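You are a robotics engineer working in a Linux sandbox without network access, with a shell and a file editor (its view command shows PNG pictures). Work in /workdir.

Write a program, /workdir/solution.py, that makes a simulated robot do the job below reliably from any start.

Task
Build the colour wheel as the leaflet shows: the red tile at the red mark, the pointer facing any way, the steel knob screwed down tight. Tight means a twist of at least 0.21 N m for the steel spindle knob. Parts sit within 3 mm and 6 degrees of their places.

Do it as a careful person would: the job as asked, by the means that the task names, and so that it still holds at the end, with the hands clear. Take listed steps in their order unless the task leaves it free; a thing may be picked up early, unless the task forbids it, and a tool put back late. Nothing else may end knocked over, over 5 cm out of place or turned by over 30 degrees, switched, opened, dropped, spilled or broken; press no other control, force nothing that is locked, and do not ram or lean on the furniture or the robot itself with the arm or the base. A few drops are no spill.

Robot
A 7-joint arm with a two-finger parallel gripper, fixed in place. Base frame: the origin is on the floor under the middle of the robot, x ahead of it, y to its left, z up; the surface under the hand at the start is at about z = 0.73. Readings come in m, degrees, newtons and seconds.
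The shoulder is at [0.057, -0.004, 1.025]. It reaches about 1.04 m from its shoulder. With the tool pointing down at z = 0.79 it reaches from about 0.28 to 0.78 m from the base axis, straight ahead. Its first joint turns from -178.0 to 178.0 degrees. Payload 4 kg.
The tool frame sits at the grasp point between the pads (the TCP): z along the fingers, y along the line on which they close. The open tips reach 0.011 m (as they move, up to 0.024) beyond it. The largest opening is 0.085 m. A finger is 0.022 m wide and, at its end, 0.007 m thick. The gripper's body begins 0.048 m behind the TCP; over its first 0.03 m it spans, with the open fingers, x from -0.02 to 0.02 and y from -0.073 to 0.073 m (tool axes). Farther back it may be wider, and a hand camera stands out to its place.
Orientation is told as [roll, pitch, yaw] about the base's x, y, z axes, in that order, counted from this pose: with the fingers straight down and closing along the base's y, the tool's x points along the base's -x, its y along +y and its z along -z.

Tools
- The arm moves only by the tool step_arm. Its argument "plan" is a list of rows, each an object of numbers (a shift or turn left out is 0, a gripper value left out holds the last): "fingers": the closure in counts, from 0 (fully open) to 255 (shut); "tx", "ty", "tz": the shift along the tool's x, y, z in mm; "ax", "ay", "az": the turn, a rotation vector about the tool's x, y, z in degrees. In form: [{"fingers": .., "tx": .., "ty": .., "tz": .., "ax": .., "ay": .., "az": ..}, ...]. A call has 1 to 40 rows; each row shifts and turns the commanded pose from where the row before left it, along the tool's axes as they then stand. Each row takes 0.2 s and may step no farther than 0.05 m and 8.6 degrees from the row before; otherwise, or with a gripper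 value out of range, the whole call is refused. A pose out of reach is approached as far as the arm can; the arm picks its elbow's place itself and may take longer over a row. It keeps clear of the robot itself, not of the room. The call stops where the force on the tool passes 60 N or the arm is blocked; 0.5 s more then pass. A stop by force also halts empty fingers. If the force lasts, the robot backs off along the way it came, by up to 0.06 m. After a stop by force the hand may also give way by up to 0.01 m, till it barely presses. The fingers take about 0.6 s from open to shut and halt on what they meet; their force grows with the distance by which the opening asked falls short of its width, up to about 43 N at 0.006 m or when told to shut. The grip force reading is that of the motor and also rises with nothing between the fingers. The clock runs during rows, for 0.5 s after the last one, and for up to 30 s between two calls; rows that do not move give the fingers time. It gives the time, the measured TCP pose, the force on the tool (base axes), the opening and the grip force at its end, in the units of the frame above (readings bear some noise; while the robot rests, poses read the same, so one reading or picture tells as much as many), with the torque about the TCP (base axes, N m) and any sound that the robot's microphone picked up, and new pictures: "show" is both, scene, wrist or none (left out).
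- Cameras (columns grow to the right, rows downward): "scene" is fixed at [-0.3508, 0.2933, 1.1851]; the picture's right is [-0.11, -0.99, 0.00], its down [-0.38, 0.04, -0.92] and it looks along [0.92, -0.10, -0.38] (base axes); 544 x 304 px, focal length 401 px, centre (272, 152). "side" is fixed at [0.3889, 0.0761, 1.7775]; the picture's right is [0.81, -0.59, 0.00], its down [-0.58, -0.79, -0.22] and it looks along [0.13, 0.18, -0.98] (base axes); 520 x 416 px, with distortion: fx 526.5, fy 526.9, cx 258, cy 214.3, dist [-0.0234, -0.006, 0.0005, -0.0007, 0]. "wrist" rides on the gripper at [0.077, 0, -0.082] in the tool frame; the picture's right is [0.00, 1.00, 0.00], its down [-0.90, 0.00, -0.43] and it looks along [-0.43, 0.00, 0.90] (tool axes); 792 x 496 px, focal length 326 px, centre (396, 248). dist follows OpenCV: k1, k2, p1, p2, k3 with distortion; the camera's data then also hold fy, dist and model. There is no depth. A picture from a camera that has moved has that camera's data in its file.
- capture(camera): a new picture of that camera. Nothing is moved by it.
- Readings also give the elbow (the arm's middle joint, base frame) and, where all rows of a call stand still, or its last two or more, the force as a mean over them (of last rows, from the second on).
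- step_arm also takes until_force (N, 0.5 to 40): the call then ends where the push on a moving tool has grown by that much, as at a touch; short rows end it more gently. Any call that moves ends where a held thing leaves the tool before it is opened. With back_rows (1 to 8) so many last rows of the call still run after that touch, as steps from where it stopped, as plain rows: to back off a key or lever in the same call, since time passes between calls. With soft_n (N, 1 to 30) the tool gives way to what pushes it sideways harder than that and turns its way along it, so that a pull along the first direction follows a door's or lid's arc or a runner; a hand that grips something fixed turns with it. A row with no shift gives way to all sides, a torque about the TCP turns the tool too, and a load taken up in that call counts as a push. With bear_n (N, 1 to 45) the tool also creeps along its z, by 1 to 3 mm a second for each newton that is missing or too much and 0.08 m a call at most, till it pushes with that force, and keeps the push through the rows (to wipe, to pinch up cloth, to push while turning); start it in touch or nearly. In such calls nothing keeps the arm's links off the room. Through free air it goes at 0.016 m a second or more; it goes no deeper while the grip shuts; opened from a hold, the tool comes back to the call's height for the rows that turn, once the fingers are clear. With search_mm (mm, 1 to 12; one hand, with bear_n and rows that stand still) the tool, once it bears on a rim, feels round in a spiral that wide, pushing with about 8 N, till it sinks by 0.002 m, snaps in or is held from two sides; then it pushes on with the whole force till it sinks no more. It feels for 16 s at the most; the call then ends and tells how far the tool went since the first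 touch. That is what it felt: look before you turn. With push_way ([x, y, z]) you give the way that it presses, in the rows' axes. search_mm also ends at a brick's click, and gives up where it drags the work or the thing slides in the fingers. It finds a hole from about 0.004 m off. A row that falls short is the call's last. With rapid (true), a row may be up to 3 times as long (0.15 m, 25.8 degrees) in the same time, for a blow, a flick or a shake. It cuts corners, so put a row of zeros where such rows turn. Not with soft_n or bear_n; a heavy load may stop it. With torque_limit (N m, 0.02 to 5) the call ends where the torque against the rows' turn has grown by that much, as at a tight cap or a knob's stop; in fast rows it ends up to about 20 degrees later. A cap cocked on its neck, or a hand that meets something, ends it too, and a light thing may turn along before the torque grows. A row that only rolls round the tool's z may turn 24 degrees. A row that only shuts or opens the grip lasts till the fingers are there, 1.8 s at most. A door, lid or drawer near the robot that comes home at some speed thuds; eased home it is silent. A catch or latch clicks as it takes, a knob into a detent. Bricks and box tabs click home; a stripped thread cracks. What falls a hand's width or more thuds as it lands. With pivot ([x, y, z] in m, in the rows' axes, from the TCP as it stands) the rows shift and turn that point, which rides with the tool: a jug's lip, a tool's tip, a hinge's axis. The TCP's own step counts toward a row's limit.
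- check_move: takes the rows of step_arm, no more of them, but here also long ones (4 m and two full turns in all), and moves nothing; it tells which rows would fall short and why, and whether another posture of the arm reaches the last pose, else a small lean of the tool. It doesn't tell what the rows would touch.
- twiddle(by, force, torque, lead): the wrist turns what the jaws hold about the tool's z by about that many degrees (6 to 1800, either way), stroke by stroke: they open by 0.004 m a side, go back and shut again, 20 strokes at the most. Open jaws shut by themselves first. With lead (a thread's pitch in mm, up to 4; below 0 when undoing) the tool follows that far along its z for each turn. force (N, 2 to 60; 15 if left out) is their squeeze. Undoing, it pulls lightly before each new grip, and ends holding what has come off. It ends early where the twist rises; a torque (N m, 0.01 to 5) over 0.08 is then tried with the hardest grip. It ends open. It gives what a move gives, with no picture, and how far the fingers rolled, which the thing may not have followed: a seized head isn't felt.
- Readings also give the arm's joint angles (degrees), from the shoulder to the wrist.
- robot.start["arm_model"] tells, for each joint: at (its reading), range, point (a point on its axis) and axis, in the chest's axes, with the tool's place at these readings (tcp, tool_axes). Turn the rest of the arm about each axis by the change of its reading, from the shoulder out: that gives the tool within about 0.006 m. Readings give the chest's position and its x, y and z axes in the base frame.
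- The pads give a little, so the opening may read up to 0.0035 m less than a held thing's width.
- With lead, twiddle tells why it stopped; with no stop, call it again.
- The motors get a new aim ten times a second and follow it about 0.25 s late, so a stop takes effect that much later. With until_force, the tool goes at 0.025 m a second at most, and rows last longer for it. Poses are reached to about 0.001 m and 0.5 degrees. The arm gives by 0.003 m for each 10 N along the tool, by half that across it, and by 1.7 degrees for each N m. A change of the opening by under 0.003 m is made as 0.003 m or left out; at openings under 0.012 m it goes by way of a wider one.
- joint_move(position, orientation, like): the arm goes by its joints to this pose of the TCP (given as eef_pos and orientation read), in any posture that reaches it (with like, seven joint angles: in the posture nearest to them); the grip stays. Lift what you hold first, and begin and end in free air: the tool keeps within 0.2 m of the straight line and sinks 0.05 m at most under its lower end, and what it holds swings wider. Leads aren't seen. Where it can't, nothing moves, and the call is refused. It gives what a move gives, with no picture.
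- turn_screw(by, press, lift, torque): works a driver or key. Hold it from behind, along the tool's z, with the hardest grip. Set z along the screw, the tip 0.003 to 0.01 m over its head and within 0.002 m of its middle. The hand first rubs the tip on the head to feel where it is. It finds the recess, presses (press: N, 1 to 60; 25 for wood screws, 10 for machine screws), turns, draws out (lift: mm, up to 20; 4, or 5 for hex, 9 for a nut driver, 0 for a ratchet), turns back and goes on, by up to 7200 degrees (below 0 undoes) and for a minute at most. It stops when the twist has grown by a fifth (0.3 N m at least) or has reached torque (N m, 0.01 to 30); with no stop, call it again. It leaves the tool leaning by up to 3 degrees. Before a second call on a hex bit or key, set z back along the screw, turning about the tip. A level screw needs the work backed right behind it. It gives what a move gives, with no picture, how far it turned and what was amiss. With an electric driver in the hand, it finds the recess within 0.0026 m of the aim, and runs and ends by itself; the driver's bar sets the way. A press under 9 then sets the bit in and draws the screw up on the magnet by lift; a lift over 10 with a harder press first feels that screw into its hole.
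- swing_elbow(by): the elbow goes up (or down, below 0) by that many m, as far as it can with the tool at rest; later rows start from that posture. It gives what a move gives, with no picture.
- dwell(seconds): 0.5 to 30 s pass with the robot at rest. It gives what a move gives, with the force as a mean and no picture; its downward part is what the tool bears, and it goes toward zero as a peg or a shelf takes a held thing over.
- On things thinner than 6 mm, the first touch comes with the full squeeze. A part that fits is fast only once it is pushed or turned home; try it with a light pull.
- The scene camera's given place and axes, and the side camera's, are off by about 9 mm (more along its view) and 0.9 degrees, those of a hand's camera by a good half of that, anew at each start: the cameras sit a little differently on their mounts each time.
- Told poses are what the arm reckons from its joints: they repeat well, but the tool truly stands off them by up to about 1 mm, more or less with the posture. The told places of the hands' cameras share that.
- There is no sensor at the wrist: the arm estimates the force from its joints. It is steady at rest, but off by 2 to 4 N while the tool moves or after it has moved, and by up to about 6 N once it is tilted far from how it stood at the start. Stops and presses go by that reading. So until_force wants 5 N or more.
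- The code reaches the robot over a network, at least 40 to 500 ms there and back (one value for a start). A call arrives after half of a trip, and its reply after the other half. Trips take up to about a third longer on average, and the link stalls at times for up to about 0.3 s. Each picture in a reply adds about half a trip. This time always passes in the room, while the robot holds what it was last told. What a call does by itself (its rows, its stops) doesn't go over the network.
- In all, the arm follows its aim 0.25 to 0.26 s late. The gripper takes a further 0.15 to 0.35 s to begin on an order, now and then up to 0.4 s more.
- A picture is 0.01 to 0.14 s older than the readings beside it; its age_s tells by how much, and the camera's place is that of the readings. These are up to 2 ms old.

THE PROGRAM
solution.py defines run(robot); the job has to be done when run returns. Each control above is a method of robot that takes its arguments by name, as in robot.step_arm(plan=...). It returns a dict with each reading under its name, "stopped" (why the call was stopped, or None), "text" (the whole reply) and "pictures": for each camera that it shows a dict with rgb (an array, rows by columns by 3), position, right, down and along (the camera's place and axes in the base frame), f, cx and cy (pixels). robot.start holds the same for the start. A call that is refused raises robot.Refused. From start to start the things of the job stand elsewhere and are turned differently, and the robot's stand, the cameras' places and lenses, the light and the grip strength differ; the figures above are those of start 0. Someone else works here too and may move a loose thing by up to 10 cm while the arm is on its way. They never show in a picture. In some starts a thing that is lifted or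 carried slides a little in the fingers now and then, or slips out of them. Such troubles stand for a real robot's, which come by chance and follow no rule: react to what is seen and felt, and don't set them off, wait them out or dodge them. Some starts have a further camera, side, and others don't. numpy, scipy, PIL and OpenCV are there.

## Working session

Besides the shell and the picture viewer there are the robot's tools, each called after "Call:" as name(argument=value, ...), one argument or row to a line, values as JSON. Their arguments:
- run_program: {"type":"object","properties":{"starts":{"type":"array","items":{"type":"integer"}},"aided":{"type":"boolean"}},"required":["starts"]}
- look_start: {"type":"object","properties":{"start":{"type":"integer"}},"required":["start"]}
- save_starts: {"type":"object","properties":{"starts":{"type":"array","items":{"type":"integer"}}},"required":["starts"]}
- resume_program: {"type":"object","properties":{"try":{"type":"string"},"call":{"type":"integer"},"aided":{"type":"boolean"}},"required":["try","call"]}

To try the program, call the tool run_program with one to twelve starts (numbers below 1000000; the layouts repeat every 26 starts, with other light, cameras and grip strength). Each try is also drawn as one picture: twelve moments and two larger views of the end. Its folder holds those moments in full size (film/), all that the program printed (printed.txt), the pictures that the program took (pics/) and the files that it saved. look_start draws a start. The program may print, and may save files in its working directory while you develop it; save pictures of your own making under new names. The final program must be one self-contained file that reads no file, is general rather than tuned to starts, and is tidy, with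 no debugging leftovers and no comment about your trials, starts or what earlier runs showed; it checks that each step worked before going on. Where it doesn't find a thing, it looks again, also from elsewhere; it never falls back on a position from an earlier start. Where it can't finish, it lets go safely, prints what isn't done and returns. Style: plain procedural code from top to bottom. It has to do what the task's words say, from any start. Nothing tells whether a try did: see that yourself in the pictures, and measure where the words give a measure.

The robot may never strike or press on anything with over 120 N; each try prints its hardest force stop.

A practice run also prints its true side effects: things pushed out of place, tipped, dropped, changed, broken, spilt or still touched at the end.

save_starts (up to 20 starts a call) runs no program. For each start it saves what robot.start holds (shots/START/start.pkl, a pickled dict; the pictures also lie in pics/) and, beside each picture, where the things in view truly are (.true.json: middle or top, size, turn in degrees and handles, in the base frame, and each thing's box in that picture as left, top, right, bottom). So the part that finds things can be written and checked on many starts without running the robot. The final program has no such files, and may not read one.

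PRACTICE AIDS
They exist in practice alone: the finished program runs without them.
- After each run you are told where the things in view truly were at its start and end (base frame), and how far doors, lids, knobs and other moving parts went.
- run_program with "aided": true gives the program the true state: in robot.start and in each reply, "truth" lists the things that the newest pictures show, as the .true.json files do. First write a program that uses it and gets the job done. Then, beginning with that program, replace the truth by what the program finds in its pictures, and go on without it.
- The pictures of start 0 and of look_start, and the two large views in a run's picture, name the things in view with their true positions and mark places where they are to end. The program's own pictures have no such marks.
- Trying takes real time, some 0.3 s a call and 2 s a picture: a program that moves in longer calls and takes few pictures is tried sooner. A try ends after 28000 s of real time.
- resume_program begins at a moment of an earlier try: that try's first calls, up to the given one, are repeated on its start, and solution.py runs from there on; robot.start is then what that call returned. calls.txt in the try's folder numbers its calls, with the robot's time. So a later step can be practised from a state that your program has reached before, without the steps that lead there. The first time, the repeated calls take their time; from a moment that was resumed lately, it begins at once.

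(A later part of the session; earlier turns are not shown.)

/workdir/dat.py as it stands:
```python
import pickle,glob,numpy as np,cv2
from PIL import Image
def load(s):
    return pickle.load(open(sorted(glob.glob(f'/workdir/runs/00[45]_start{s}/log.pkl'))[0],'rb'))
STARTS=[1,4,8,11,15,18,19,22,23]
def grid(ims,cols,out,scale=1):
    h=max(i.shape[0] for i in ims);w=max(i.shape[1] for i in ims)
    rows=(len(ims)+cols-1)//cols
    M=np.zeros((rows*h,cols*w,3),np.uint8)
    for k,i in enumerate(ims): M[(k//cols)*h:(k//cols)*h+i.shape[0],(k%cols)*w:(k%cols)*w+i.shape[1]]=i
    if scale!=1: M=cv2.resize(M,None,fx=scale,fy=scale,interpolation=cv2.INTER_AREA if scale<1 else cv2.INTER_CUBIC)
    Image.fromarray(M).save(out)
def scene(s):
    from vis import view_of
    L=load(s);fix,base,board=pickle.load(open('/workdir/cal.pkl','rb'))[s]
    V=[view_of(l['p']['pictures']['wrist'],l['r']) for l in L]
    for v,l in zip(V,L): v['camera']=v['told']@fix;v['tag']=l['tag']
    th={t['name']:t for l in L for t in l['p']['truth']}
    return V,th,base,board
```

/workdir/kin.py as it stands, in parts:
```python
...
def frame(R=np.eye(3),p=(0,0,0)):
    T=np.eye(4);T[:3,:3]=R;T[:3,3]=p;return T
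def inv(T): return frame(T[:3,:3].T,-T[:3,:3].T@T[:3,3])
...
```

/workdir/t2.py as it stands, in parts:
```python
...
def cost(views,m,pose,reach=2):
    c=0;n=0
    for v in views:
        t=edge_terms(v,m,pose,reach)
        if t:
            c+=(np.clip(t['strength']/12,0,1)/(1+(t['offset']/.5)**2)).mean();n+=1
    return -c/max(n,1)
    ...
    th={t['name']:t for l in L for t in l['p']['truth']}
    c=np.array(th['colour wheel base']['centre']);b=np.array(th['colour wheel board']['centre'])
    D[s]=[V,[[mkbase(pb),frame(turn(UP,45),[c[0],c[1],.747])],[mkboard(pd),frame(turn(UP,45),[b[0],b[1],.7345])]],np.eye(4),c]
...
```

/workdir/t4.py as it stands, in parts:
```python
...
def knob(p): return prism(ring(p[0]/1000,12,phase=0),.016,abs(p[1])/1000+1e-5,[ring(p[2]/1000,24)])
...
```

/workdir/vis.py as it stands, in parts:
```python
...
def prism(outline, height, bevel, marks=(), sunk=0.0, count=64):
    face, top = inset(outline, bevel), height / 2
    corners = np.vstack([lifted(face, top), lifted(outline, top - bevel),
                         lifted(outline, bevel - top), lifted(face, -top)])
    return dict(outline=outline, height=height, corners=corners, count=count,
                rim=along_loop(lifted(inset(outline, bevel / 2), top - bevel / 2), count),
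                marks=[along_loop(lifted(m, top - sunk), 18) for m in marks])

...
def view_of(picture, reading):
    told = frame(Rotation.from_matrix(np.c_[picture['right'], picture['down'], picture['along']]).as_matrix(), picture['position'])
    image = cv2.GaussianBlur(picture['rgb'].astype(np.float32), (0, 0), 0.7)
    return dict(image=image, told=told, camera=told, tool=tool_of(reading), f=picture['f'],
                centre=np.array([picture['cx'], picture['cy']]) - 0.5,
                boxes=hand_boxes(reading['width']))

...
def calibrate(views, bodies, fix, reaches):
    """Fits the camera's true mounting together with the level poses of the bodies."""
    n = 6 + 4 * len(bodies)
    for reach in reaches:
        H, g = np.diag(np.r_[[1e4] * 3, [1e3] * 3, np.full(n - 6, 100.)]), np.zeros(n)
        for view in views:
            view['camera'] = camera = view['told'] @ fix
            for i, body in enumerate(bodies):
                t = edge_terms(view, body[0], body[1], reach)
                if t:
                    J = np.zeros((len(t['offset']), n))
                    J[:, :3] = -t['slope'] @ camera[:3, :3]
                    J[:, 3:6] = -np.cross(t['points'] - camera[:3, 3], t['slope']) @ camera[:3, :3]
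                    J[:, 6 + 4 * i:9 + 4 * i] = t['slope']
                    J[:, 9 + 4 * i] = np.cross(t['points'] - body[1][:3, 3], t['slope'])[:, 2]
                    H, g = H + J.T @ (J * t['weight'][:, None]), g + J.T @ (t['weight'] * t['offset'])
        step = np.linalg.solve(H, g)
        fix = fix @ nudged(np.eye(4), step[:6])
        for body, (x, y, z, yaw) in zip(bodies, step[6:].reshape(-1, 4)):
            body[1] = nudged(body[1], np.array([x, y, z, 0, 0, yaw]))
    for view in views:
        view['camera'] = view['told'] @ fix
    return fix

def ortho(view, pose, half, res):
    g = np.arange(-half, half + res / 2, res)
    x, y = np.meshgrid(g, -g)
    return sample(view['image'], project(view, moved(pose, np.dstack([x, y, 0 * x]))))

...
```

View /workdir/v/a.png

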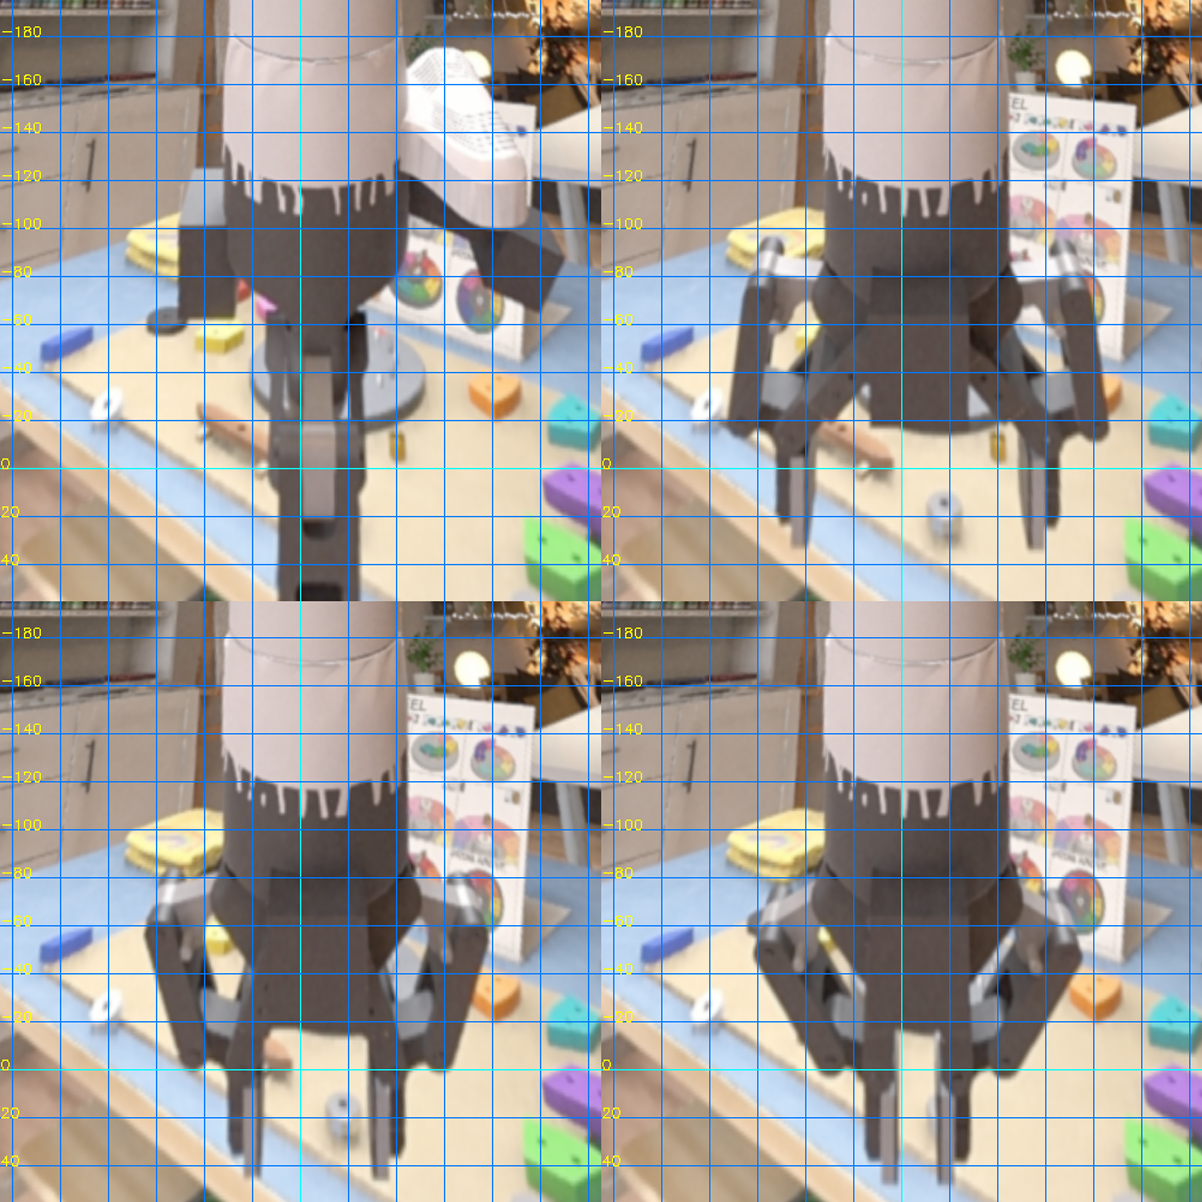

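```bash
cd /workdir; cat > t10.py <<'E'
from dat import *; from det import *
np.set_printoptions(suppress=True,linewidth=150)
ims=[]
for s in STARTS:
    V,th,base,board=scene(s)
    v=V[4]
    im=np.mean([w['image'] for w in V[1:]],0)
    v=dict(v,image=(255*(im/255)**.6).astype(np.float32))
    row=[]
    for sg in (-1,1):
        o=ortho(v,v['tool']@frame(np.c_[[0,1,0],[0,0,1],[1,0,0]],[.011,sg*.046,-.008]),.025,.0002).astype(np.uint8)[:,50:200].copy()
        for y in (.0425,.05): x=int(75+(sg*y-sg*.046)/.0002);o[::4,x]=[255,0,0]
        for z in (.011,-.0265): y=int(125-(z+.008)/.0002);o[y,::4]=[255,0,0]
        row.append(o)
    ims.append(np.hstack(row))
grid(ims,5,'v/a.png')
E
python3 t10.py
```

```text
(no output)
```

View /workdir/v/a.png

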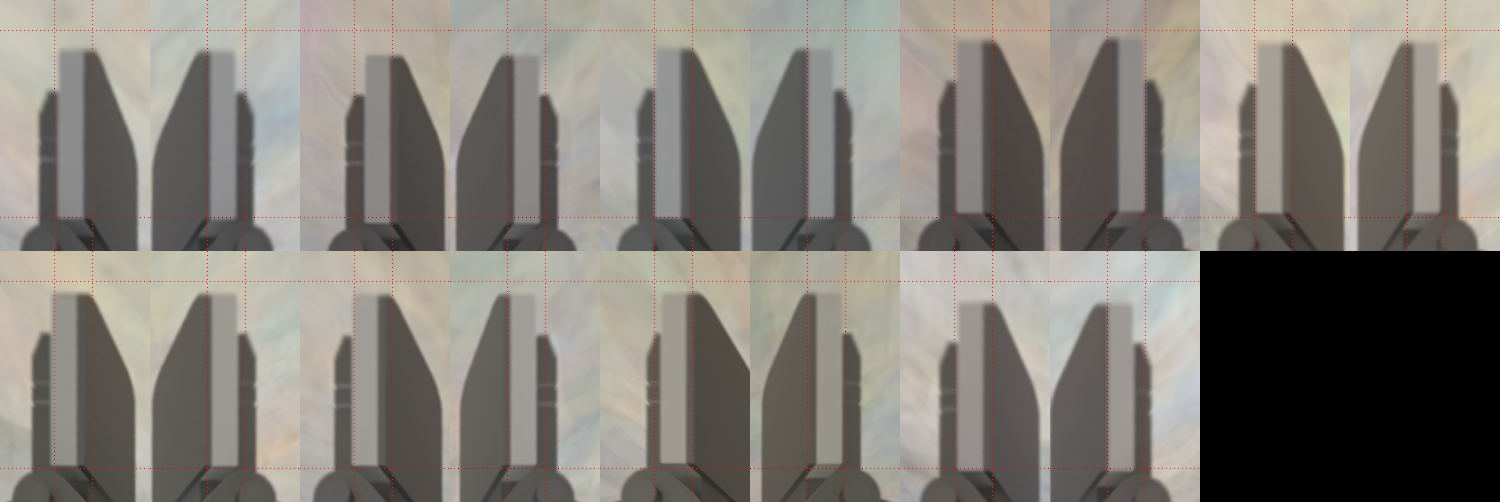

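```bash
cd /workdir; cat > t11.py <<'E'
from dat import *; from det import *; from t2 import cost
from scipy.optimize import minimize
np.set_printoptions(suppress=True,linewidth=150)
def pad(p): w,l=p/2000; return prism(np.array([[w,-l],[w,l],[-w,l],[-w,-l]]),.0001,0,count=48)
A=np.c_[[0,1,0],[0,0,1],[1,0,0]]
p=np.array([5.2,34.]);res={}
S={s:scene(s) for s in STARTS}
for it in range(2):
  items=[];R=[]
  for s,(V,th,base,board) in S.items():
    vs=[dict(v,camera=inv(v['tool'])@v['camera'],tool=np.eye(4),boxes=np.full((1,2,3),9.)) for v in V[1:9]]
    r=[]
    for sg in (-1,1):
        P=fit(vs,pad(p),frame(A,[.011,sg*.046,-.009]),[7,6,5,4,3,2,2,2],[1e-6,.01,.01,1e-5,1e-5,1e-5]);r.append(P[:3,3]*1000);items+=[(v,P) for v in vs[:3]]
    R.append([(r[0][1]+r[1][1])/2,(r[1][1]-r[0][1])/2,(r[0][2]+r[1][2])/2,r[1][2]-r[0][2],load(s)[3]['r']['width']*500])
  f=lambda p:np.mean([cost([v],pad(p),P) for v,P in items])
  p=minimize(f,p,method='Nelder-Mead',options=dict(maxfev=40)).x;print(p,f(p))
R=np.array(R);print(R.round(2),R.mean(0))
E
python3 t11.py
```

```text
[ 5.06586906 33.95581131] -0.3914082795083204
[ 5.05775182 33.92836407] -0.39303622948213984
[[ -0.43  46.05  -9.75   0.12  42.65]
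 [  0.14  46.18 -10.06  -0.1   42.6 ]
 [ -0.    46.02  -8.96  -0.45  42.6 ]
 [  0.44  46.03  -8.13   0.14  42.6 ]
 [ -0.24  46.59  -8.29   0.09  42.6 ]
 [ -0.24  46.2   -8.84   0.02  42.6 ]
 [  0.01  45.89  -8.77   0.04  42.6 ]
 [ -0.28  46.17  -8.85  -0.3   42.65]
 [ -0.31  46.38  -9.81   0.13  42.6 ]] [-0.10072622 46.16656121 -9.05158138 -0.03451458 42.61111111]
```

```bash
cd /workdir; mkdir -p src; cat > src/a_shapes.py <<'E'
"""Builds the colour wheel: eight tiles, three tone discs, spacer, pointer and knob.

Everything is found with the hand camera. Poses are 4 x 4 matrices in the base frame,
lengths are in metres and angles in degrees. `job` holds what is known so far.
"""
import cv2
import numpy as np
from scipy.spatial.transform import Rotation

X, Y, UP = np.eye(3)
FINGERS_DOWN = np.diag([-1.0, 1.0, -1.0])

# The leaflet's order. Seen from above, the tiles follow clockwise from the red mark.
TILES = ['red', 'orange', 'yellow', 'green', 'teal', 'blue', 'purple', 'pink']
STACK = ['black', 'grey', 'white', 'spacer', 'pointer', 'knob']

# Hue, saturation and value (each from, to) once the picture is balanced on the board's tan.
COLOURS = {
    'red': (-12, 14, 0.45, 1, 0.3, 2), 'orange': (16, 42, 0.5, 1, 0.5, 2),
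    'yellow': (46, 75, 0.45, 1, 0.55, 2), 'green': (85, 145, 0.35, 1, 0.2, 2),
    'teal': (160, 192, 0.45, 1, 0.2, 2), 'blue': (217, 248, 0.33, 1, 0.2, 2),
    'purple': (255, 292, 0.3, 1, 0.2, 2), 'pink': (295, 347, 0.25, 1, 0.4, 2),
    'black': (0, 360, 0, 0.25, 0, 0.45), 'grey': (0, 360, 0, 0.15, 0.4, 0.72),
    'white': (0, 360, 0, 0.16, 0.68, 2), 'spacer': (28, 60, 0.52, 1, 0.1, 1.2),
    'pointer': (10, 33, 0.22, 0.68, 0.25, 0.72), 'knob': (0, 360, 0, 0.2, 0.35, 2),
    'table': (190, 216, 0.15, 0.55, 0.25, 1)}
TAN = np.array([0.647, 0.58, 0.424])

TABLE_HEIGHT = 0.73
SPINDLE_LENGTH = 0.0785
PEG_LENGTH = 0.015
FULL_OPENING = 0.0853
ARM_SPAN = 0.726


# ---------------------------------------------------------------- poses

def turn(axis, degrees):
    return Rotation.from_rotvec(np.radians(degrees) * np.asarray(axis, float)).as_matrix()


def frame(axes=np.eye(3), place=(0, 0, 0)):
    pose = np.eye(4)
    pose[:3, :3], pose[:3, 3] = axes, place
    return pose


def shift(by):
    return frame(place=by)


def about(point, axis, degrees):
    axes = turn(axis, degrees)
    return frame(axes, point - axes @ point)


def inverse(pose):
    return frame(pose[:3, :3].T, -pose[:3, :3].T @ pose[:3, 3])


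def moved(pose, points):
    return points @ pose[:3, :3].T + pose[:3, 3]


def nudged(pose, step):
    return frame(Rotation.from_rotvec(step[3:]).as_matrix() @ pose[:3, :3], pose[:3, 3] + step[:3])


def pose_gap(a, b):
    """The shift and the rotation vector (radians) that take pose a to pose b."""
    return np.r_[b[:3, 3] - a[:3, 3], Rotation.from_matrix(b[:3, :3] @ a[:3, :3].T).as_rotvec()]


def distance(a, b):
    return np.linalg.norm(a[:3, 3] - b[:3, 3])


def unit(vector):
    return vector / (np.linalg.norm(vector, axis=-1, keepdims=True) + 1e-12)


def angle(a, b):
    return np.degrees(np.arccos(np.clip(a @ b, -1, 1)))


def tilt(pose):
    return min(angle(pose[:3, 2], UP), angle(pose[:3, 2], -UP))


def tool_of(reading):
    axes = Rotation.from_euler('xyz', reading['orientation'], degrees=True).as_matrix()
    return frame(axes @ FINGERS_DOWN, reading['eef_pos'])


# ---------------------------------------------------------------- shapes of the kit and the hand

def ring(radius, count=48, centre=(0, 0)):
    a = np.arange(count) * 2 * np.pi / count
    return centre + radius * np.c_[np.cos(a), np.sin(a)]


def rectangle(x, y):
    return np.array([[x, -y], [x, y], [-x, y], [-x, -y]])


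def at_height(outline, z):
    return np.c_[outline, np.full(len(outline), z)]


def inset(outline, by):
    after = unit(np.roll(outline, -1, 0) - outline)[:, ::-1] * [-1, 1]
    before = np.roll(after, 1, 0)
    return outline + by * (after + before) / (1 + (after * before).sum(1))[:, None]


def along_loop(loop, count):
    """Evenly spread points on a closed line, and the line's direction at each."""
    step = np.roll(loop, -1, 0) - loop
    ends = np.cumsum(np.linalg.norm(step, axis=1))
    run = (np.arange(count) + 0.5) * ends[-1] / count
    k = np.searchsorted(ends, run)
    way = unit(step[k])
    return loop[k] + step[k] - way * (ends[k] - run)[:, None], way


def prism(outline, height, bevel, marks=(), sunk=0.0, count=64):
    """A flat convex body about its middle. Marks are holes or print, sunk under its face."""
    top, face = height / 2, inset(outline, bevel)
    edge = along_loop(outline, count)[0]
    return dict(outline=outline, height=height, count=count,
                radius=np.linalg.norm(outline, axis=1).max(),
                corners=np.vstack([at_height(face, top), at_height(outline, top - bevel),
                                   at_height(outline, bevel - top), at_height(face, -top)]),
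                skin=np.vstack([at_height(edge, top), at_height(edge, -top),
                                at_height(edge[::2] * 0.55, top)]),
                rim=along_loop(at_height(inset(outline, bevel / 2), top - bevel / 2), count),
                marks=[along_loop(at_height(mark, top - sunk), 18) for mark in marks])


def tile_outline():
    arc = np.radians(np.linspace(-22.2, 22.2, 9))
    outer = 0.09 * np.c_[-np.sin(arc), np.cos(arc)]
    return np.vstack([[[-0.0185, 0.046], [0.0185, 0.046]], outer]) - [0, 0.068]


PEGS = [(-0.013, 0), (0.013, 0)]
BOARD = prism(rectangle(0.1697, 0.2897), 0.009, 0.0005, count=200)
BASE = prism(ring(0.1021, 96), 0.0155, 0.0018, count=160,
             marks=[np.array([[0.0823, 0], [0.0996, -0.0126], [0.0996, 0.0126]])])
BASE_ON_BOARD = shift([0.03, 0, 0.0125])
POINTER_REST = prism(rectangle(0.019, 0.0035), 0.007, 0, count=24)
PAD_STRIP = prism(rectangle(0.00253, 0.01697), 0.0001, 0, count=48)
TILE = prism(tile_outline(), 0.016, 0.0005, [ring(0.0032, 24, peg) for peg in PEGS], count=80)
SHAPES = dict.fromkeys(TILES, TILE) | {
    'black': prism(ring(0.0275), 0.012, 0.0005, [ring(0.0045)], sunk=0.0012),
    'grey': prism(ring(0.0215), 0.012, 0.0005, [ring(0.0045)], sunk=0.0012),
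    'white': prism(ring(0.0159), 0.012, 0.0005, [ring(0.0044)], sunk=0.0013),
    'spacer': prism(ring(0.0079), 0.016, 0.0008, [ring(0.0053)]),
    'pointer': prism(np.array([[0.066, 0], [0.048, 0.0095], [-0.048, 0.0095], [-0.066, 0],
                               [-0.048, -0.0095], [0.048, -0.0095]]),
                     0.009, 0.0004, [ring(0.0046)], count=100),
    'knob': prism(ring(0.014), 0.016, 0.0005, [ring(0.0041)])}

# Boxes (low corner, high corner) in the tool frame: body, camera, bracket and plug.
WRIST_BOXES = np.array([[(-0.042, -0.045, -0.33), (0.042, 0.045, -0.07)],
                        [(0.04, -0.025, -0.13), (0.105, 0.025, -0.07)],
                        [(0, -0.05, -0.19), (0.095, 0.05, -0.125)],
                        [(-0.06, -0.025, -0.14), (0, 0.025, -0.085)]])


def tip_reach(width):
    """How far the fingertips stand beyond the TCP: they swing forward as they shut."""
    return np.sqrt(0.0572 ** 2 - (width / 2 - 0.0054) ** 2) - 0.0325


def finger_boxes(width):
    tip, half = tip_reach(width), width / 2
    knee = half + 0.032
    one = np.array([[(-0.011, half, tip - 0.038), (0.011, half + 0.0075, tip)],
                    [(-0.009, half, tip - 0.05), (0.009, half + 0.015, tip - 0.01)],
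                    [(-0.0195, half - 0.002, tip - 0.075), (0.0195, half + 0.018, tip - 0.043)],
                    [(-0.0135, half, tip - 0.06), (0.0135, knee + 0.002, tip - 0.044)],
                    [(-0.0135, half, tip - 0.076), (0.0135, 0.6 * knee + 0.028, tip - 0.06)],
                    [(-0.02, 0, -0.078), (0.02, 0.04, -0.048)],
                    [(-0.02, 0, -0.1), (0.02, 0.073, tip - 0.078)]])
    return np.vstack([one, np.sort(one * [1, -1, 1], axis=1)])


def hand_boxes(width):
    return np.vstack([finger_boxes(width), WRIST_BOXES])


def box_around(name, pose):
    corners = moved(pose, SHAPES[name]['corners'])
    return np.array([[corners.min(0), corners.max(0)]])


def box_corners(boxes):
    choice = np.indices((2, 2, 2)).reshape(3, 8).T
    return np.where(choice, boxes[:, 1:], boxes[:, :1])


def seat(base, name):
    """The pose that a part is to have on the base."""
    top = base @ shift(UP * BASE['height'] / 2)
    if name in TILES:
        return top @ frame(turn(UP, -90 - 45 * TILES.index(name))) @ shift([0, 0.068, TILE['height'] / 2])
    under = sum(SHAPES[other]['height'] for other in STACK[:STACK.index(name)])
    return top @ shift(UP * (under + SHAPES[name]['height'] / 2))


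E
cat > src/b_vision.py <<'E'
# ---------------------------------------------------------------- fitting shapes to pictures

def view_of(reading, mounting):
    picture = reading['pictures']['wrist']
    axes = Rotation.from_matrix(np.c_[picture['right'], picture['down'], picture['along']])
    told = frame(axes.as_matrix(), picture['position'])
    return dict(image=cv2.GaussianBlur(picture['rgb'].astype(np.float32), (0, 0), 0.7),
                told=told, camera=told @ mounting, tool=tool_of(reading), f=picture['f'],
                centre=np.array([picture['cx'], picture['cy']]) - 0.5,
                width=reading['width'], boxes=finger_boxes(reading['width']))


def project(view, points):
    local = moved(inverse(view['camera']), points)
    return view['centre'] + view['f'] * local[..., :2] / np.maximum(local[..., 2:], 1e-3)


def sample(image, pixels):
    pixels = pixels.astype(np.float32).reshape(len(pixels), -1, 2)
    return cv2.remap(image, pixels[..., 0], pixels[..., 1], cv2.INTER_LINEAR,
                     borderMode=cv2.BORDER_REPLICATE)


def in_sight(view, points, margin=0.0015):
    """Which points fall inside the picture without being hidden by the hand."""
    back = inverse(view['tool'])
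    eye = moved(back, view['camera'][:3, 3])
    rays = moved(back, points) - eye + 1e-9
    a = (view['boxes'][:, None, 0] - margin - eye) / rays
    b = (view['boxes'][:, None, 1] + margin - eye) / rays
    enter, leave = np.minimum(a, b).max(-1), np.maximum(a, b).min(-1)
    pixels = project(view, points)
    inside = (pixels > 3).all(1) & (pixels < np.array(view['image'].shape[1::-1]) - 4).all(1)
    return inside & ~((enter < leave) & (enter < 1)).any(0)


def shape_edges(view, shape, pose):
    """Points and directions on the edges a view shows. Kind: 0 outline, 1 crease, 2 mark."""
    eye = moved(inverse(pose), view['camera'][:3, 3])
    pixels = project(view, moved(pose, shape['corners'])).astype(np.float32)
    hull = cv2.convexHull(pixels, returnPoints=False).ravel()
    pieces = [along_loop(shape['corners'][hull], shape['count'])]
    if abs(eye[2]) > shape['height'] / 2 + 0.2 * np.linalg.norm(eye):
        near_face = np.array([1, 1, np.sign(eye[2])])
        rim, way = shape['rim']
        facing = np.cross(unit(eye - rim), way)[:, 2]
        seen = facing * shape['height'] * view['f'] / np.linalg.norm(eye) > 3
        pieces += [(at * near_face, way) for at, way in [(rim[seen], way[seen])] + shape['marks']]
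    kind = np.concatenate([np.full(len(at), min(k, 2)) for k, (at, _) in enumerate(pieces)])
    at, way = (np.vstack(column) for column in zip(*pieces))
    return moved(pose, at), way @ pose[:3, :3].T, kind


def edge_offsets(view, pixels, normals, reach):
    """How far along each normal the picture has an edge (in pixels), and how strong it is."""
    steps = np.arange(-reach - 1.5, reach + 1.6, 0.5)
    profile = sample(view['image'], pixels[:, None] + steps[:, None] * normals[:, None])
    slope = np.linalg.norm(profile[:, 2:] - profile[:, :-2], axis=2)
    left, middle, right, steps = slope[:, :-2], slope[:, 1:-1], slope[:, 2:], steps[2:-2]
    peaks = middle * (middle >= left) * (middle >= right)
    k = (np.sqrt(peaks) * np.exp(-0.7 * (steps / reach) ** 2)).argmax(1)
    left, middle, right, peaks = (a[np.arange(len(k)), k] for a in (left, middle, right, peaks))
    fine = 0.25 * (right - left) / np.maximum(2 * middle - left - right, 1e-6)
    return steps[k] + np.clip(fine, -0.25, 0.25), peaks


def edge_terms(view, shape, pose, reach):
    """The mismatch of a shape's edges with one picture, as weighted least-squares terms."""
    points, way, kind = shape_edges(view, shape, pose)
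    seen = in_sight(view, points)
    if seen.sum() < 8:
        return None
    points, way, kind = points[seen], way[seen], kind[seen]
    pixels = project(view, points)
    normals = unit(project(view, points + 1e-4 * way) - pixels)[:, ::-1] * [1, -1]
    offset, strength = edge_offsets(view, pixels, normals, reach)
    weight = np.clip(strength / 12, 0, 1) ** 2 / (1 + (offset / (0.3 * reach)) ** 2) ** 2
    weight *= np.where(kind == 1, 0.4, 1) / max(1, reach / 2) ** 2
    local = moved(inverse(view['camera']), points)
    slope = np.c_[normals, -(normals * local[:, :2]).sum(1) / local[:, 2]] * view['f'] / local[:, 2:]
    return dict(points=points, slope=slope @ view['camera'][:3, :3].T, offset=offset, weight=weight,
                support=np.clip(strength / 10, 0, 1) / (1 + (offset / 0.9) ** 2),
                kind=kind, share=seen.mean())


def slopes_about(terms, point):
    return np.c_[terms['slope'], np.cross(terms['points'] - point, terms['slope'])]


def fit(views, shape, pose, reaches, slack):
    """Moves a shape onto the pictures' edges. Slack is the first pose's doubt (m, radians)."""
    first, stiffness = pose, 1 / np.square(slack)
    for reach in reaches:
        matrix, pull = np.diag(stiffness), stiffness * pose_gap(pose, first)
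        for terms in filter(None, (edge_terms(view, shape, pose, reach) for view in views)):
            slopes = slopes_about(terms, pose[:3, 3])
            matrix = matrix + slopes.T @ (slopes * terms['weight'][:, None])
            pull = pull + slopes.T @ (terms['weight'] * terms['offset'])
        pose = nudged(pose, np.linalg.solve(matrix, pull))
    return pose


def pad_terms(view, reach):
    """The mismatch of the light strips on the fingers' sides, whose places on the hand are fixed."""
    bare = dict(view, boxes=np.empty((0, 2, 3)))
    across, ahead = view['width'] / 2 + 0.00355, tip_reach(view['width']) - 0.02
    strips = [view['tool'] @ frame(np.c_[Y, UP, X], [0.011, side * across, ahead]) for side in (-1, 1)]
    return [edge_terms(bare, PAD_STRIP, strip, reach) for strip in strips]


def calibrate(job, views, reaches, with_pads):
    """Fits the camera's true mounting together with the level poses of the base and the board."""
    stiffness = 1 / np.square([0.004] * 3 + [0.006] * 3 + [0.01, 0.01, 0.01, 0.05] * 2)
    for reach in reaches:
        matrix, pull = np.diag(stiffness), np.zeros(14)
        pull[:6] = stiffness[:6] * pose_gap(job['mounting'], np.eye(4))
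        for view in views:
            camera = view['camera'] = view['told'] @ job['mounting']
            groups = [(edge_terms(view, BASE, job['base'], reach), 6, job['base']),
                      (edge_terms(view, BOARD, job['board'], reach), 10, job['board'])]
            groups += [(terms, None, None) for terms in (pad_terms(view, reach) if with_pads else [])]
            for terms, column, pose in groups:
                if terms:
                    slopes = np.zeros((len(terms['offset']), 14))
                    slopes[:, :6] = -slopes_about(terms, camera[:3, 3]) @ np.kron(np.eye(2), camera[:3, :3])
                    if column:
                        slopes[:, column:column + 4] = slopes_about(terms, pose[:3, 3])[:, [0, 1, 2, 5]]
                    matrix += slopes.T @ (slopes * terms['weight'][:, None])
                    pull += slopes.T @ (terms['weight'] * terms['offset'])
        step = np.linalg.solve(matrix, pull)
        job['mounting'] = job['mounting'] @ nudged(np.eye(4), step[:6])
        for body, (x, y, z, yaw) in zip(('base', 'board'), step[6:].reshape(2, 4)):
            job[body] = nudged(job[body], np.array([x, y, z, 0, 0, yaw]))
    for view in views:
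        view['camera'] = view['told'] @ job['mounting']


# ---------------------------------------------------------------- finding things in pictures

def flattened(view, image, plane, size, cell):
    """A picture as it falls on a plane: columns run along the plane's x, rows along its y."""
    lens = np.array([[view['f'], 0, view['centre'][0]], [0, view['f'], view['centre'][1]], [0, 0, 1]])
    grid = np.array([[cell, 0, -cell * size[0] / 2], [0, cell, -cell * size[1] / 2], [0, 0, 1]])
    warp = lens @ (inverse(view['camera']) @ plane)[:3, [0, 1, 3]] @ grid
    flat = cv2.warpPerspective(image, warp, size, flags=cv2.INTER_LINEAR | cv2.WARP_INVERSE_MAP)
    depth = warp[2, 0] * np.arange(size[0]) + warp[2, 1] * np.arange(size[1])[:, None] + warp[2, 2]
    return flat * np.float32(depth > 0.02)[..., None]


def peaks(score, count, least, apart):
    """The best few cells of a score map, each as (column, row)."""
    score, found = score.copy(), []
    while len(found) < count and score.max() > least:
        row, column = np.unravel_index(score.argmax(), score.shape)
        found.append((int(column), int(row)))
        cv2.circle(score, found[-1], apart, -1, -1)
    return found


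def spot_base(view):
    """The pose of a round plate of the base's size with a red mark at its rim, or None."""
    cell, size = 0.003, (360, 360)
    plane = shift(np.r_[view['tool'][:2, 3], TABLE_HEIGHT + 0.02])
    flat = cv2.GaussianBlur(flattened(view, view['image'], plane, size, cell), (0, 0), 1)
    change = (cv2.Sobel(flat, -1, 1, 0) + 1j * cv2.Sobel(flat, -1, 0, 1)) / 8
    edges = (change ** 2).sum(2) / ((abs(change) ** 2).sum(2) + 25)
    spokes = (np.arange(-40, 41) + 1j * np.arange(-40, 41)[:, None]) * cell
    hoop = (abs(abs(spokes) - BASE['radius']) < 0.005) * np.exp(2j * np.angle(spokes))
    hoop /= abs(hoop).sum()
    votes = sum(cv2.filter2D(np.float32(part(edges)), -1, part(hoop)) for part in (np.real, np.imag))
    for found in peaks(votes, 4, 0.2, 10):
        pose = plane @ shift(np.r_[(np.array(found) - size[0] / 2) * cell, -0.003])
        pose = fit([view], dict(BASE, marks=[]), pose, [8, 6, 4, 3, 2], [0.01] * 3 + [1e-4] * 3)
        circle = moved(pose, at_height(ring(0.093, 180), BASE['height'] / 2))
        colour = sample(view['image'], project(view, circle))[:, 0]
        red = (colour[:, 0] > 1.45 * colour[:, 1:].max(1)) & in_sight(view, circle)
        if 2 <= red.sum() <= 10:
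            way = (circle[red] - pose[:3, 3]).mean(0)
            pose = frame(turn(UP, np.degrees(np.arctan2(way[1], way[0]))), pose[:3, 3])
            terms = edge_terms(view, BASE, pose, 2)
            if terms and terms['share'] > 0.6 and terms['support'].mean() > 0.5:
                return pose
    return None


def balance(job, view):
    """Adds a view's colours, set against the board's tan, and the pixels the hand leaves free."""
    spots = board_spots(job, 0.02, 0.01)
    spots = spots[in_sight(view, spots)]
    if len(spots) > 40:
        job['tan'] = np.median(sample(view['image'], project(view, spots))[:, 0], 0)
    view['hsv'] = cv2.cvtColor(view['image'] * np.float32(TAN / job['tan']), cv2.COLOR_RGB2HSV)
    view['free'] = np.ones(view['image'].shape[:2], np.float32)
    for corners in box_corners(view['boxes'] + [[-0.002], [0.002]]):
        pixels = project(view, moved(view['tool'], corners)).astype(np.int32)
        cv2.fillConvexPoly(view['free'], cv2.convexHull(pixels), 0)


def board_spots(job, spacing, margin):
    """A grid of points on the board's top, clear of its edges and of the base."""
    x, y = (np.arange(margin - half, half - margin, spacing) for half in BOARD['outline'].max(0))
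    spots = moved(job['board'], at_height(np.dstack(np.meshgrid(x, y)).reshape(-1, 2), BOARD['height'] / 2))
    return spots[np.linalg.norm(spots - job['base'][:3, 3], axis=1) > BASE['radius'] + margin]


def coloured(hsv, name):
    hue_from, hue_to, pale, rich, dark, bright = COLOURS[name]
    hue, saturation, value = np.moveaxis(hsv, -1, 0)
    return (((hue - hue_from) % 360 <= hue_to - hue_from) & (saturation >= pale) & (saturation <= rich)
            & (value >= dark) & (value <= bright))


def colour_share(views, name, plane, size, cell):
    """For each cell of a plane, the share of the views that show the colour there."""
    total = sum(flattened(view, np.dstack([coloured(view['hsv'], name) * view['free'], view['free']]),
                          plane, size, cell) for view in views)
    return total[..., 0] / np.maximum(total[..., 1], 1)


def stencil(shape, yaw, cell):
    """A filter that answers to a patch of the shape's outline standing out from its surround."""
    reach = int(shape['radius'] / cell) + 6
    inside = np.zeros((2 * reach + 1, 2 * reach + 1), np.uint8)
    corners = shape['outline'] @ turn(UP, yaw)[:2, :2].T / cell + reach
    cv2.fillConvexPoly(inside, np.int32(corners * 16), 1, shift=4)
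    around = cv2.dilate(inside, np.ones((3, 3)), iterations=3) - inside
    return np.float32(inside / inside.sum() - around / around.sum())


def patches(views, name, plane, half, levels):
    """Level poses at which the views agree on a patch of the part's colour and outline."""
    shape, cell = SHAPES[name], 0.002
    size = (int(2 * half[0] / cell), int(2 * half[1] / cell))
    yaws = range(0, 360, 15) if name in TILES else range(0, 180, 10) if name == 'pointer' else [0]
    best, source = np.full(size[::-1], -1, np.float32), np.zeros((size[1], size[0], 2))
    for level in levels:
        share = colour_share(views, name, plane @ shift(UP * level), size, cell)
        for yaw in yaws:
            match = cv2.filter2D(share, -1, stencil(shape, yaw, cell), borderType=cv2.BORDER_CONSTANT)
            source[match > best] = level, yaw
            best = np.maximum(best, match)
    found = []
    for column, row in peaks(best, 4, 0.15, 10):
        level, yaw = source[row, column]
        place = [(column - size[0] / 2) * cell, (row - size[1] / 2) * cell, level - shape['height'] / 2]
        found.append(plane @ frame(turn(UP, yaw), place))
    return found


def likeness(views, name, pose):
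    """From 0 to 1: how well the pictures bear out the part's edges, holes and colour at a pose."""
    shape, scores, shares = SHAPES[name], [], []
    for view in views:
        own = fit([view], shape, pose, [2, 2], [0.0003] * 3 + [1e-4] * 3)
        terms = edge_terms(view, shape, own, 2)
        eye = moved(inverse(own), view['camera'][:3, 3])
        face = 0 if name == 'spacer' else np.sign(eye[2]) * shape['height'] / 2
        spots = moved(own, at_height(along_loop(shape['outline'] * 0.72, 24)[0], face))
        spots = spots[in_sight(view, spots)]
        if terms and terms['share'] > 0.3 and len(spots):
            edges, holes = terms['support'], terms['support'][terms['kind'] == 2]
            tint = coloured(sample(view['hsv'], project(view, spots)), name).mean()
            scores.append([edges.mean(), holes.mean() if len(holes) else edges.mean(), tint])
            shares.append(terms['share'])
    if len(scores) < min(2, len(views)):
        return 0.0
    edges, holes, tint = np.average(scores, 0, shares)
    return (0.7 * edges + 0.3 * holes) * min(1, 0.4 + 1.2 * tint)


def tipped(name, pose):
    """A level pose and the same leaning or lying in several ways, as starts for a fit."""
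    leans = [90] if name == 'spacer' else [18] if name in TILES + ['pointer'] else [32]
    ways = range(0, 180, 30) if name == 'spacer' else range(0, 360, 60)
    return [pose] + [about(pose[:3, 3], turn(UP, way) @ X, lean) @ pose for lean in leans for way in ways]


def best_fit(views, name, starts):
    shape, slack = SHAPES[name], [0.004] * 3 + [0.2] * 3
    rough = [fit(views, shape, start, [9, 7, 5, 4, 3], slack) for start in starts]
    rough.sort(key=lambda pose: -likeness(views, name, pose))
    fine = [fit(views, shape, pose, [6, 5, 4, 3, 3, 2, 2], slack) for pose in rough[:3]]
    return max(((likeness(views, name, pose), pose) for pose in fine), key=lambda pair: pair[0])


def sightings(views, name, plane, half, levels):
    """Possible poses of a part around the plane's origin, each with its likeness, best first."""
    found = []
    for guess in patches(views, name, plane, half, levels):
        rim = moved(guess, SHAPES[name]['corners'])
        clear = [view for view in views if in_sight(view, rim).mean() > 0.7]
        clear.sort(key=lambda view: np.linalg.norm((view['camera'] - guess)[:3, 3] * [2, 2, 1]))
        if len(clear) >= 2:
            found.append(best_fit(clear[:3], name, tipped(name, guess)))
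    return sorted(found, key=lambda pair: -pair[0])


E
cat > t12.py <<'E'
from dat import *; import time
exec(open('src/a_shapes.py').read()+open('src/b_vision.py').read())
np.set_printoptions(suppress=True,linewidth=170)
for s in STARTS:
    L=load(s);t0=time.time()
    V=[view_of(dict(l['r'],pictures=l['p']['pictures']),np.eye(4)) for l in L]
    th={t['name']:t for l in L for t in l['p']['truth']}
    c=np.array(th['colour wheel base']['centre'])*[1,1,0]
    sp=[spot_base(v) for v in V[:9]]
    print(s,[None if p is None else int(np.linalg.norm(p[:2,3]-c[:2])*1000) for p in sp],end=' ')
    b=sp[0] if sp[0] is not None else sp[3]
    job=dict(mounting=np.eye(4),base=b,board=b@inverse(BASE_ON_BOARD))
    vs=[V[0]]
    for v in V[3:9]+V[1:3]:
        vs.append(v);calibrate(job,vs,[20,14,10,7,4,3],False)
    calibrate(job,vs,[7,6,5,4,3,2,2,2],True)
    print((pose_gap(np.eye(4),job['mounting'])*([1e3]*3+[57.3]*3)).round(2),((job['base'][:3,3]-c)*1000).round(2),np.mean([t['support'].mean() for v in vs for t in [edge_terms(v,BASE,job['base'],2)] if t]).round(2))
    for v in V: v['camera']=v['told']@job['mounting'];balance(job,v)
    o=[];lo=[]
    for n,t in th.items():
        k={'brass':'spacer','steel':'knob','wooden':'pointer'}.get(n.split()[0],n.split()[0])
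        if k not in SHAPES: continue
        c=np.array(t['centre']);c[2]+=job['base'][2,3]-.7467
        close=[v for v,l in zip(V,L) if l['tag']==n]
        for tag,f in [('',lambda:sightings(V[:9],k,job['board'],(.28,.42),[.014,.02])),('C',lambda:sightings(close,k,shift([c[0],c[1],job['board'][2,3]]),(.14,.14),[.014,.02]))]:
            if tag and not close: continue
            F=f()
            if not F: o.append(f'{tag}{k} MISSING');continue
            sc,P=F[0]
            e=np.linalg.norm(P[:3,3]-c)*1e3;dy=(np.degrees(np.arctan2(P[1,0],P[0,0]))-t['yaw']+180)%360-180
            other=max([d[0] for d in F if np.linalg.norm(d[1][:3,3]-c)>.02]+[0]);lo.append(sc)
            if e>4 or abs(tilt(P)-t['tilt'])>6 or (k in TILES and abs(dy)>4) or other>sc-.12 or sc<.58: o.append(f'{tag}{k} q{sc:.2f}/{other:.2f} e{e:.1f} t{tilt(P):.0f}/{t["tilt"]}')
    print('  ',round(time.time()-t0),np.round(np.median(lo),2),o)
E
python3 t12.py
```

```text
1 [2, 5, None, 1, 2, None, None, 3, 0] [ -1.38  -0.28 -12.2   -0.5   -0.08   0.72] [  0.81  -0.69 746.66] 0.88
   16 0.85 ['black q0.80/0.28 e2.1 t24/0', 'Cgrey MISSING']
4 [7, 8, None, 8, 7, 7, 4, 2, 7] [-1.26 -2.65 -6.36  0.1  -0.06  0.33] [  1.08   0.63 747.35] 0.85
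   18 0.89 ['blue q0.47/0.35 e5.1 t14/24', 'spacer q0.68/0.68 e650.5 t81/0']
8 [12, 15, None, 9, 8, 8, 5, 3, 6] [ 1.88 -0.43 -6.12  0.21  0.47 -0.02] [  0.97  -1.62 746.8 ] 0.83
   19 0.86 ['Cspacer q0.64/0.00 e5.2 t2/0', 'Cknob q0.75/0.26 e2.8 t6/14']
11 [4, None, 2, 2, 4, 5, 6, 3, 3] [ 0.59  0.04 -2.75  0.18  0.12 -0.25] [ -1.8   -1.54 746.39] 0.81
   14 0.84 ['teal q0.76/0.46 e10.9 t18/19', 'spacer q0.48/0.00 e2.7 t85/90', 'knob q0.77/0.55 e3.4 t8/0']
15 [9, 4, 4, 5, 9, 4, 4, 1, 6] [ 2.77  0.51 -5.22  0.34 -0.19 -0.38] [  0.61   0.69 746.52] 0.83
   15 0.85 ['spacer q0.50/0.38 e13.2 t81/0']
18 [10, 12, None, 5, 6, 6, 6, 5, 5] [-0.22 -3.3   0.68  0.23 -0.32  0.63] [ -0.09  -0.49 748.04] 0.88
   17 0.86 ['green q0.56/0.36 e6.6 t11/16', 'black q0.79/0.40 e2.2 t22/0', 'spacer q0.53/0.45 e1.7 t22/0', 'Cspacer q0.52/0.00 e0.8 t10/0']
19 [12, 10, 8, 10, 11, 9, 7, 6, 8] [ 5.74 -1.74 -8.62 -0.11  0.41 -0.29] [  0.68  -1.59 746.86] 0.88
   17 0.9 ['orange q0.40/0.40 e573.3 t23/0', 'teal MISSING']
22 [None, None, 0, 8, 6, 6, 8, 7, 7] [ 7.34  1.75 10.87  0.47 -0.08 -0.19] [  1.39   0.04 746.4 ] 0.73
   16 0.84 ['spacer q0.56/0.56 e621.9 t79/0', 'Cspacer q0.57/0.00 e6.8 t3/0', 'Cknob q0.76/0.31 e0.3 t7/0']
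23 [1, 2, 6, 4, 4, 5, 2, 2, 2] [-0.7  -1.   -3.27 -0.17 -0.08 -0.38] [  1.55  -0.51 746.85] 0.9
   15 0.81 ['orange q0.42/0.22 e4.6 t16/0', 'yellow q0.40/0.40 e322.5 t17/0', 'green q0.58/0.40 e6.4 t10/12', 'spacer q0.49/0.45 e3.2 t80/90', 'knob q0.49/0.49 e97.7 t34/44', 'Cknob q0.48/0.45 e4.3 t25/44']
```

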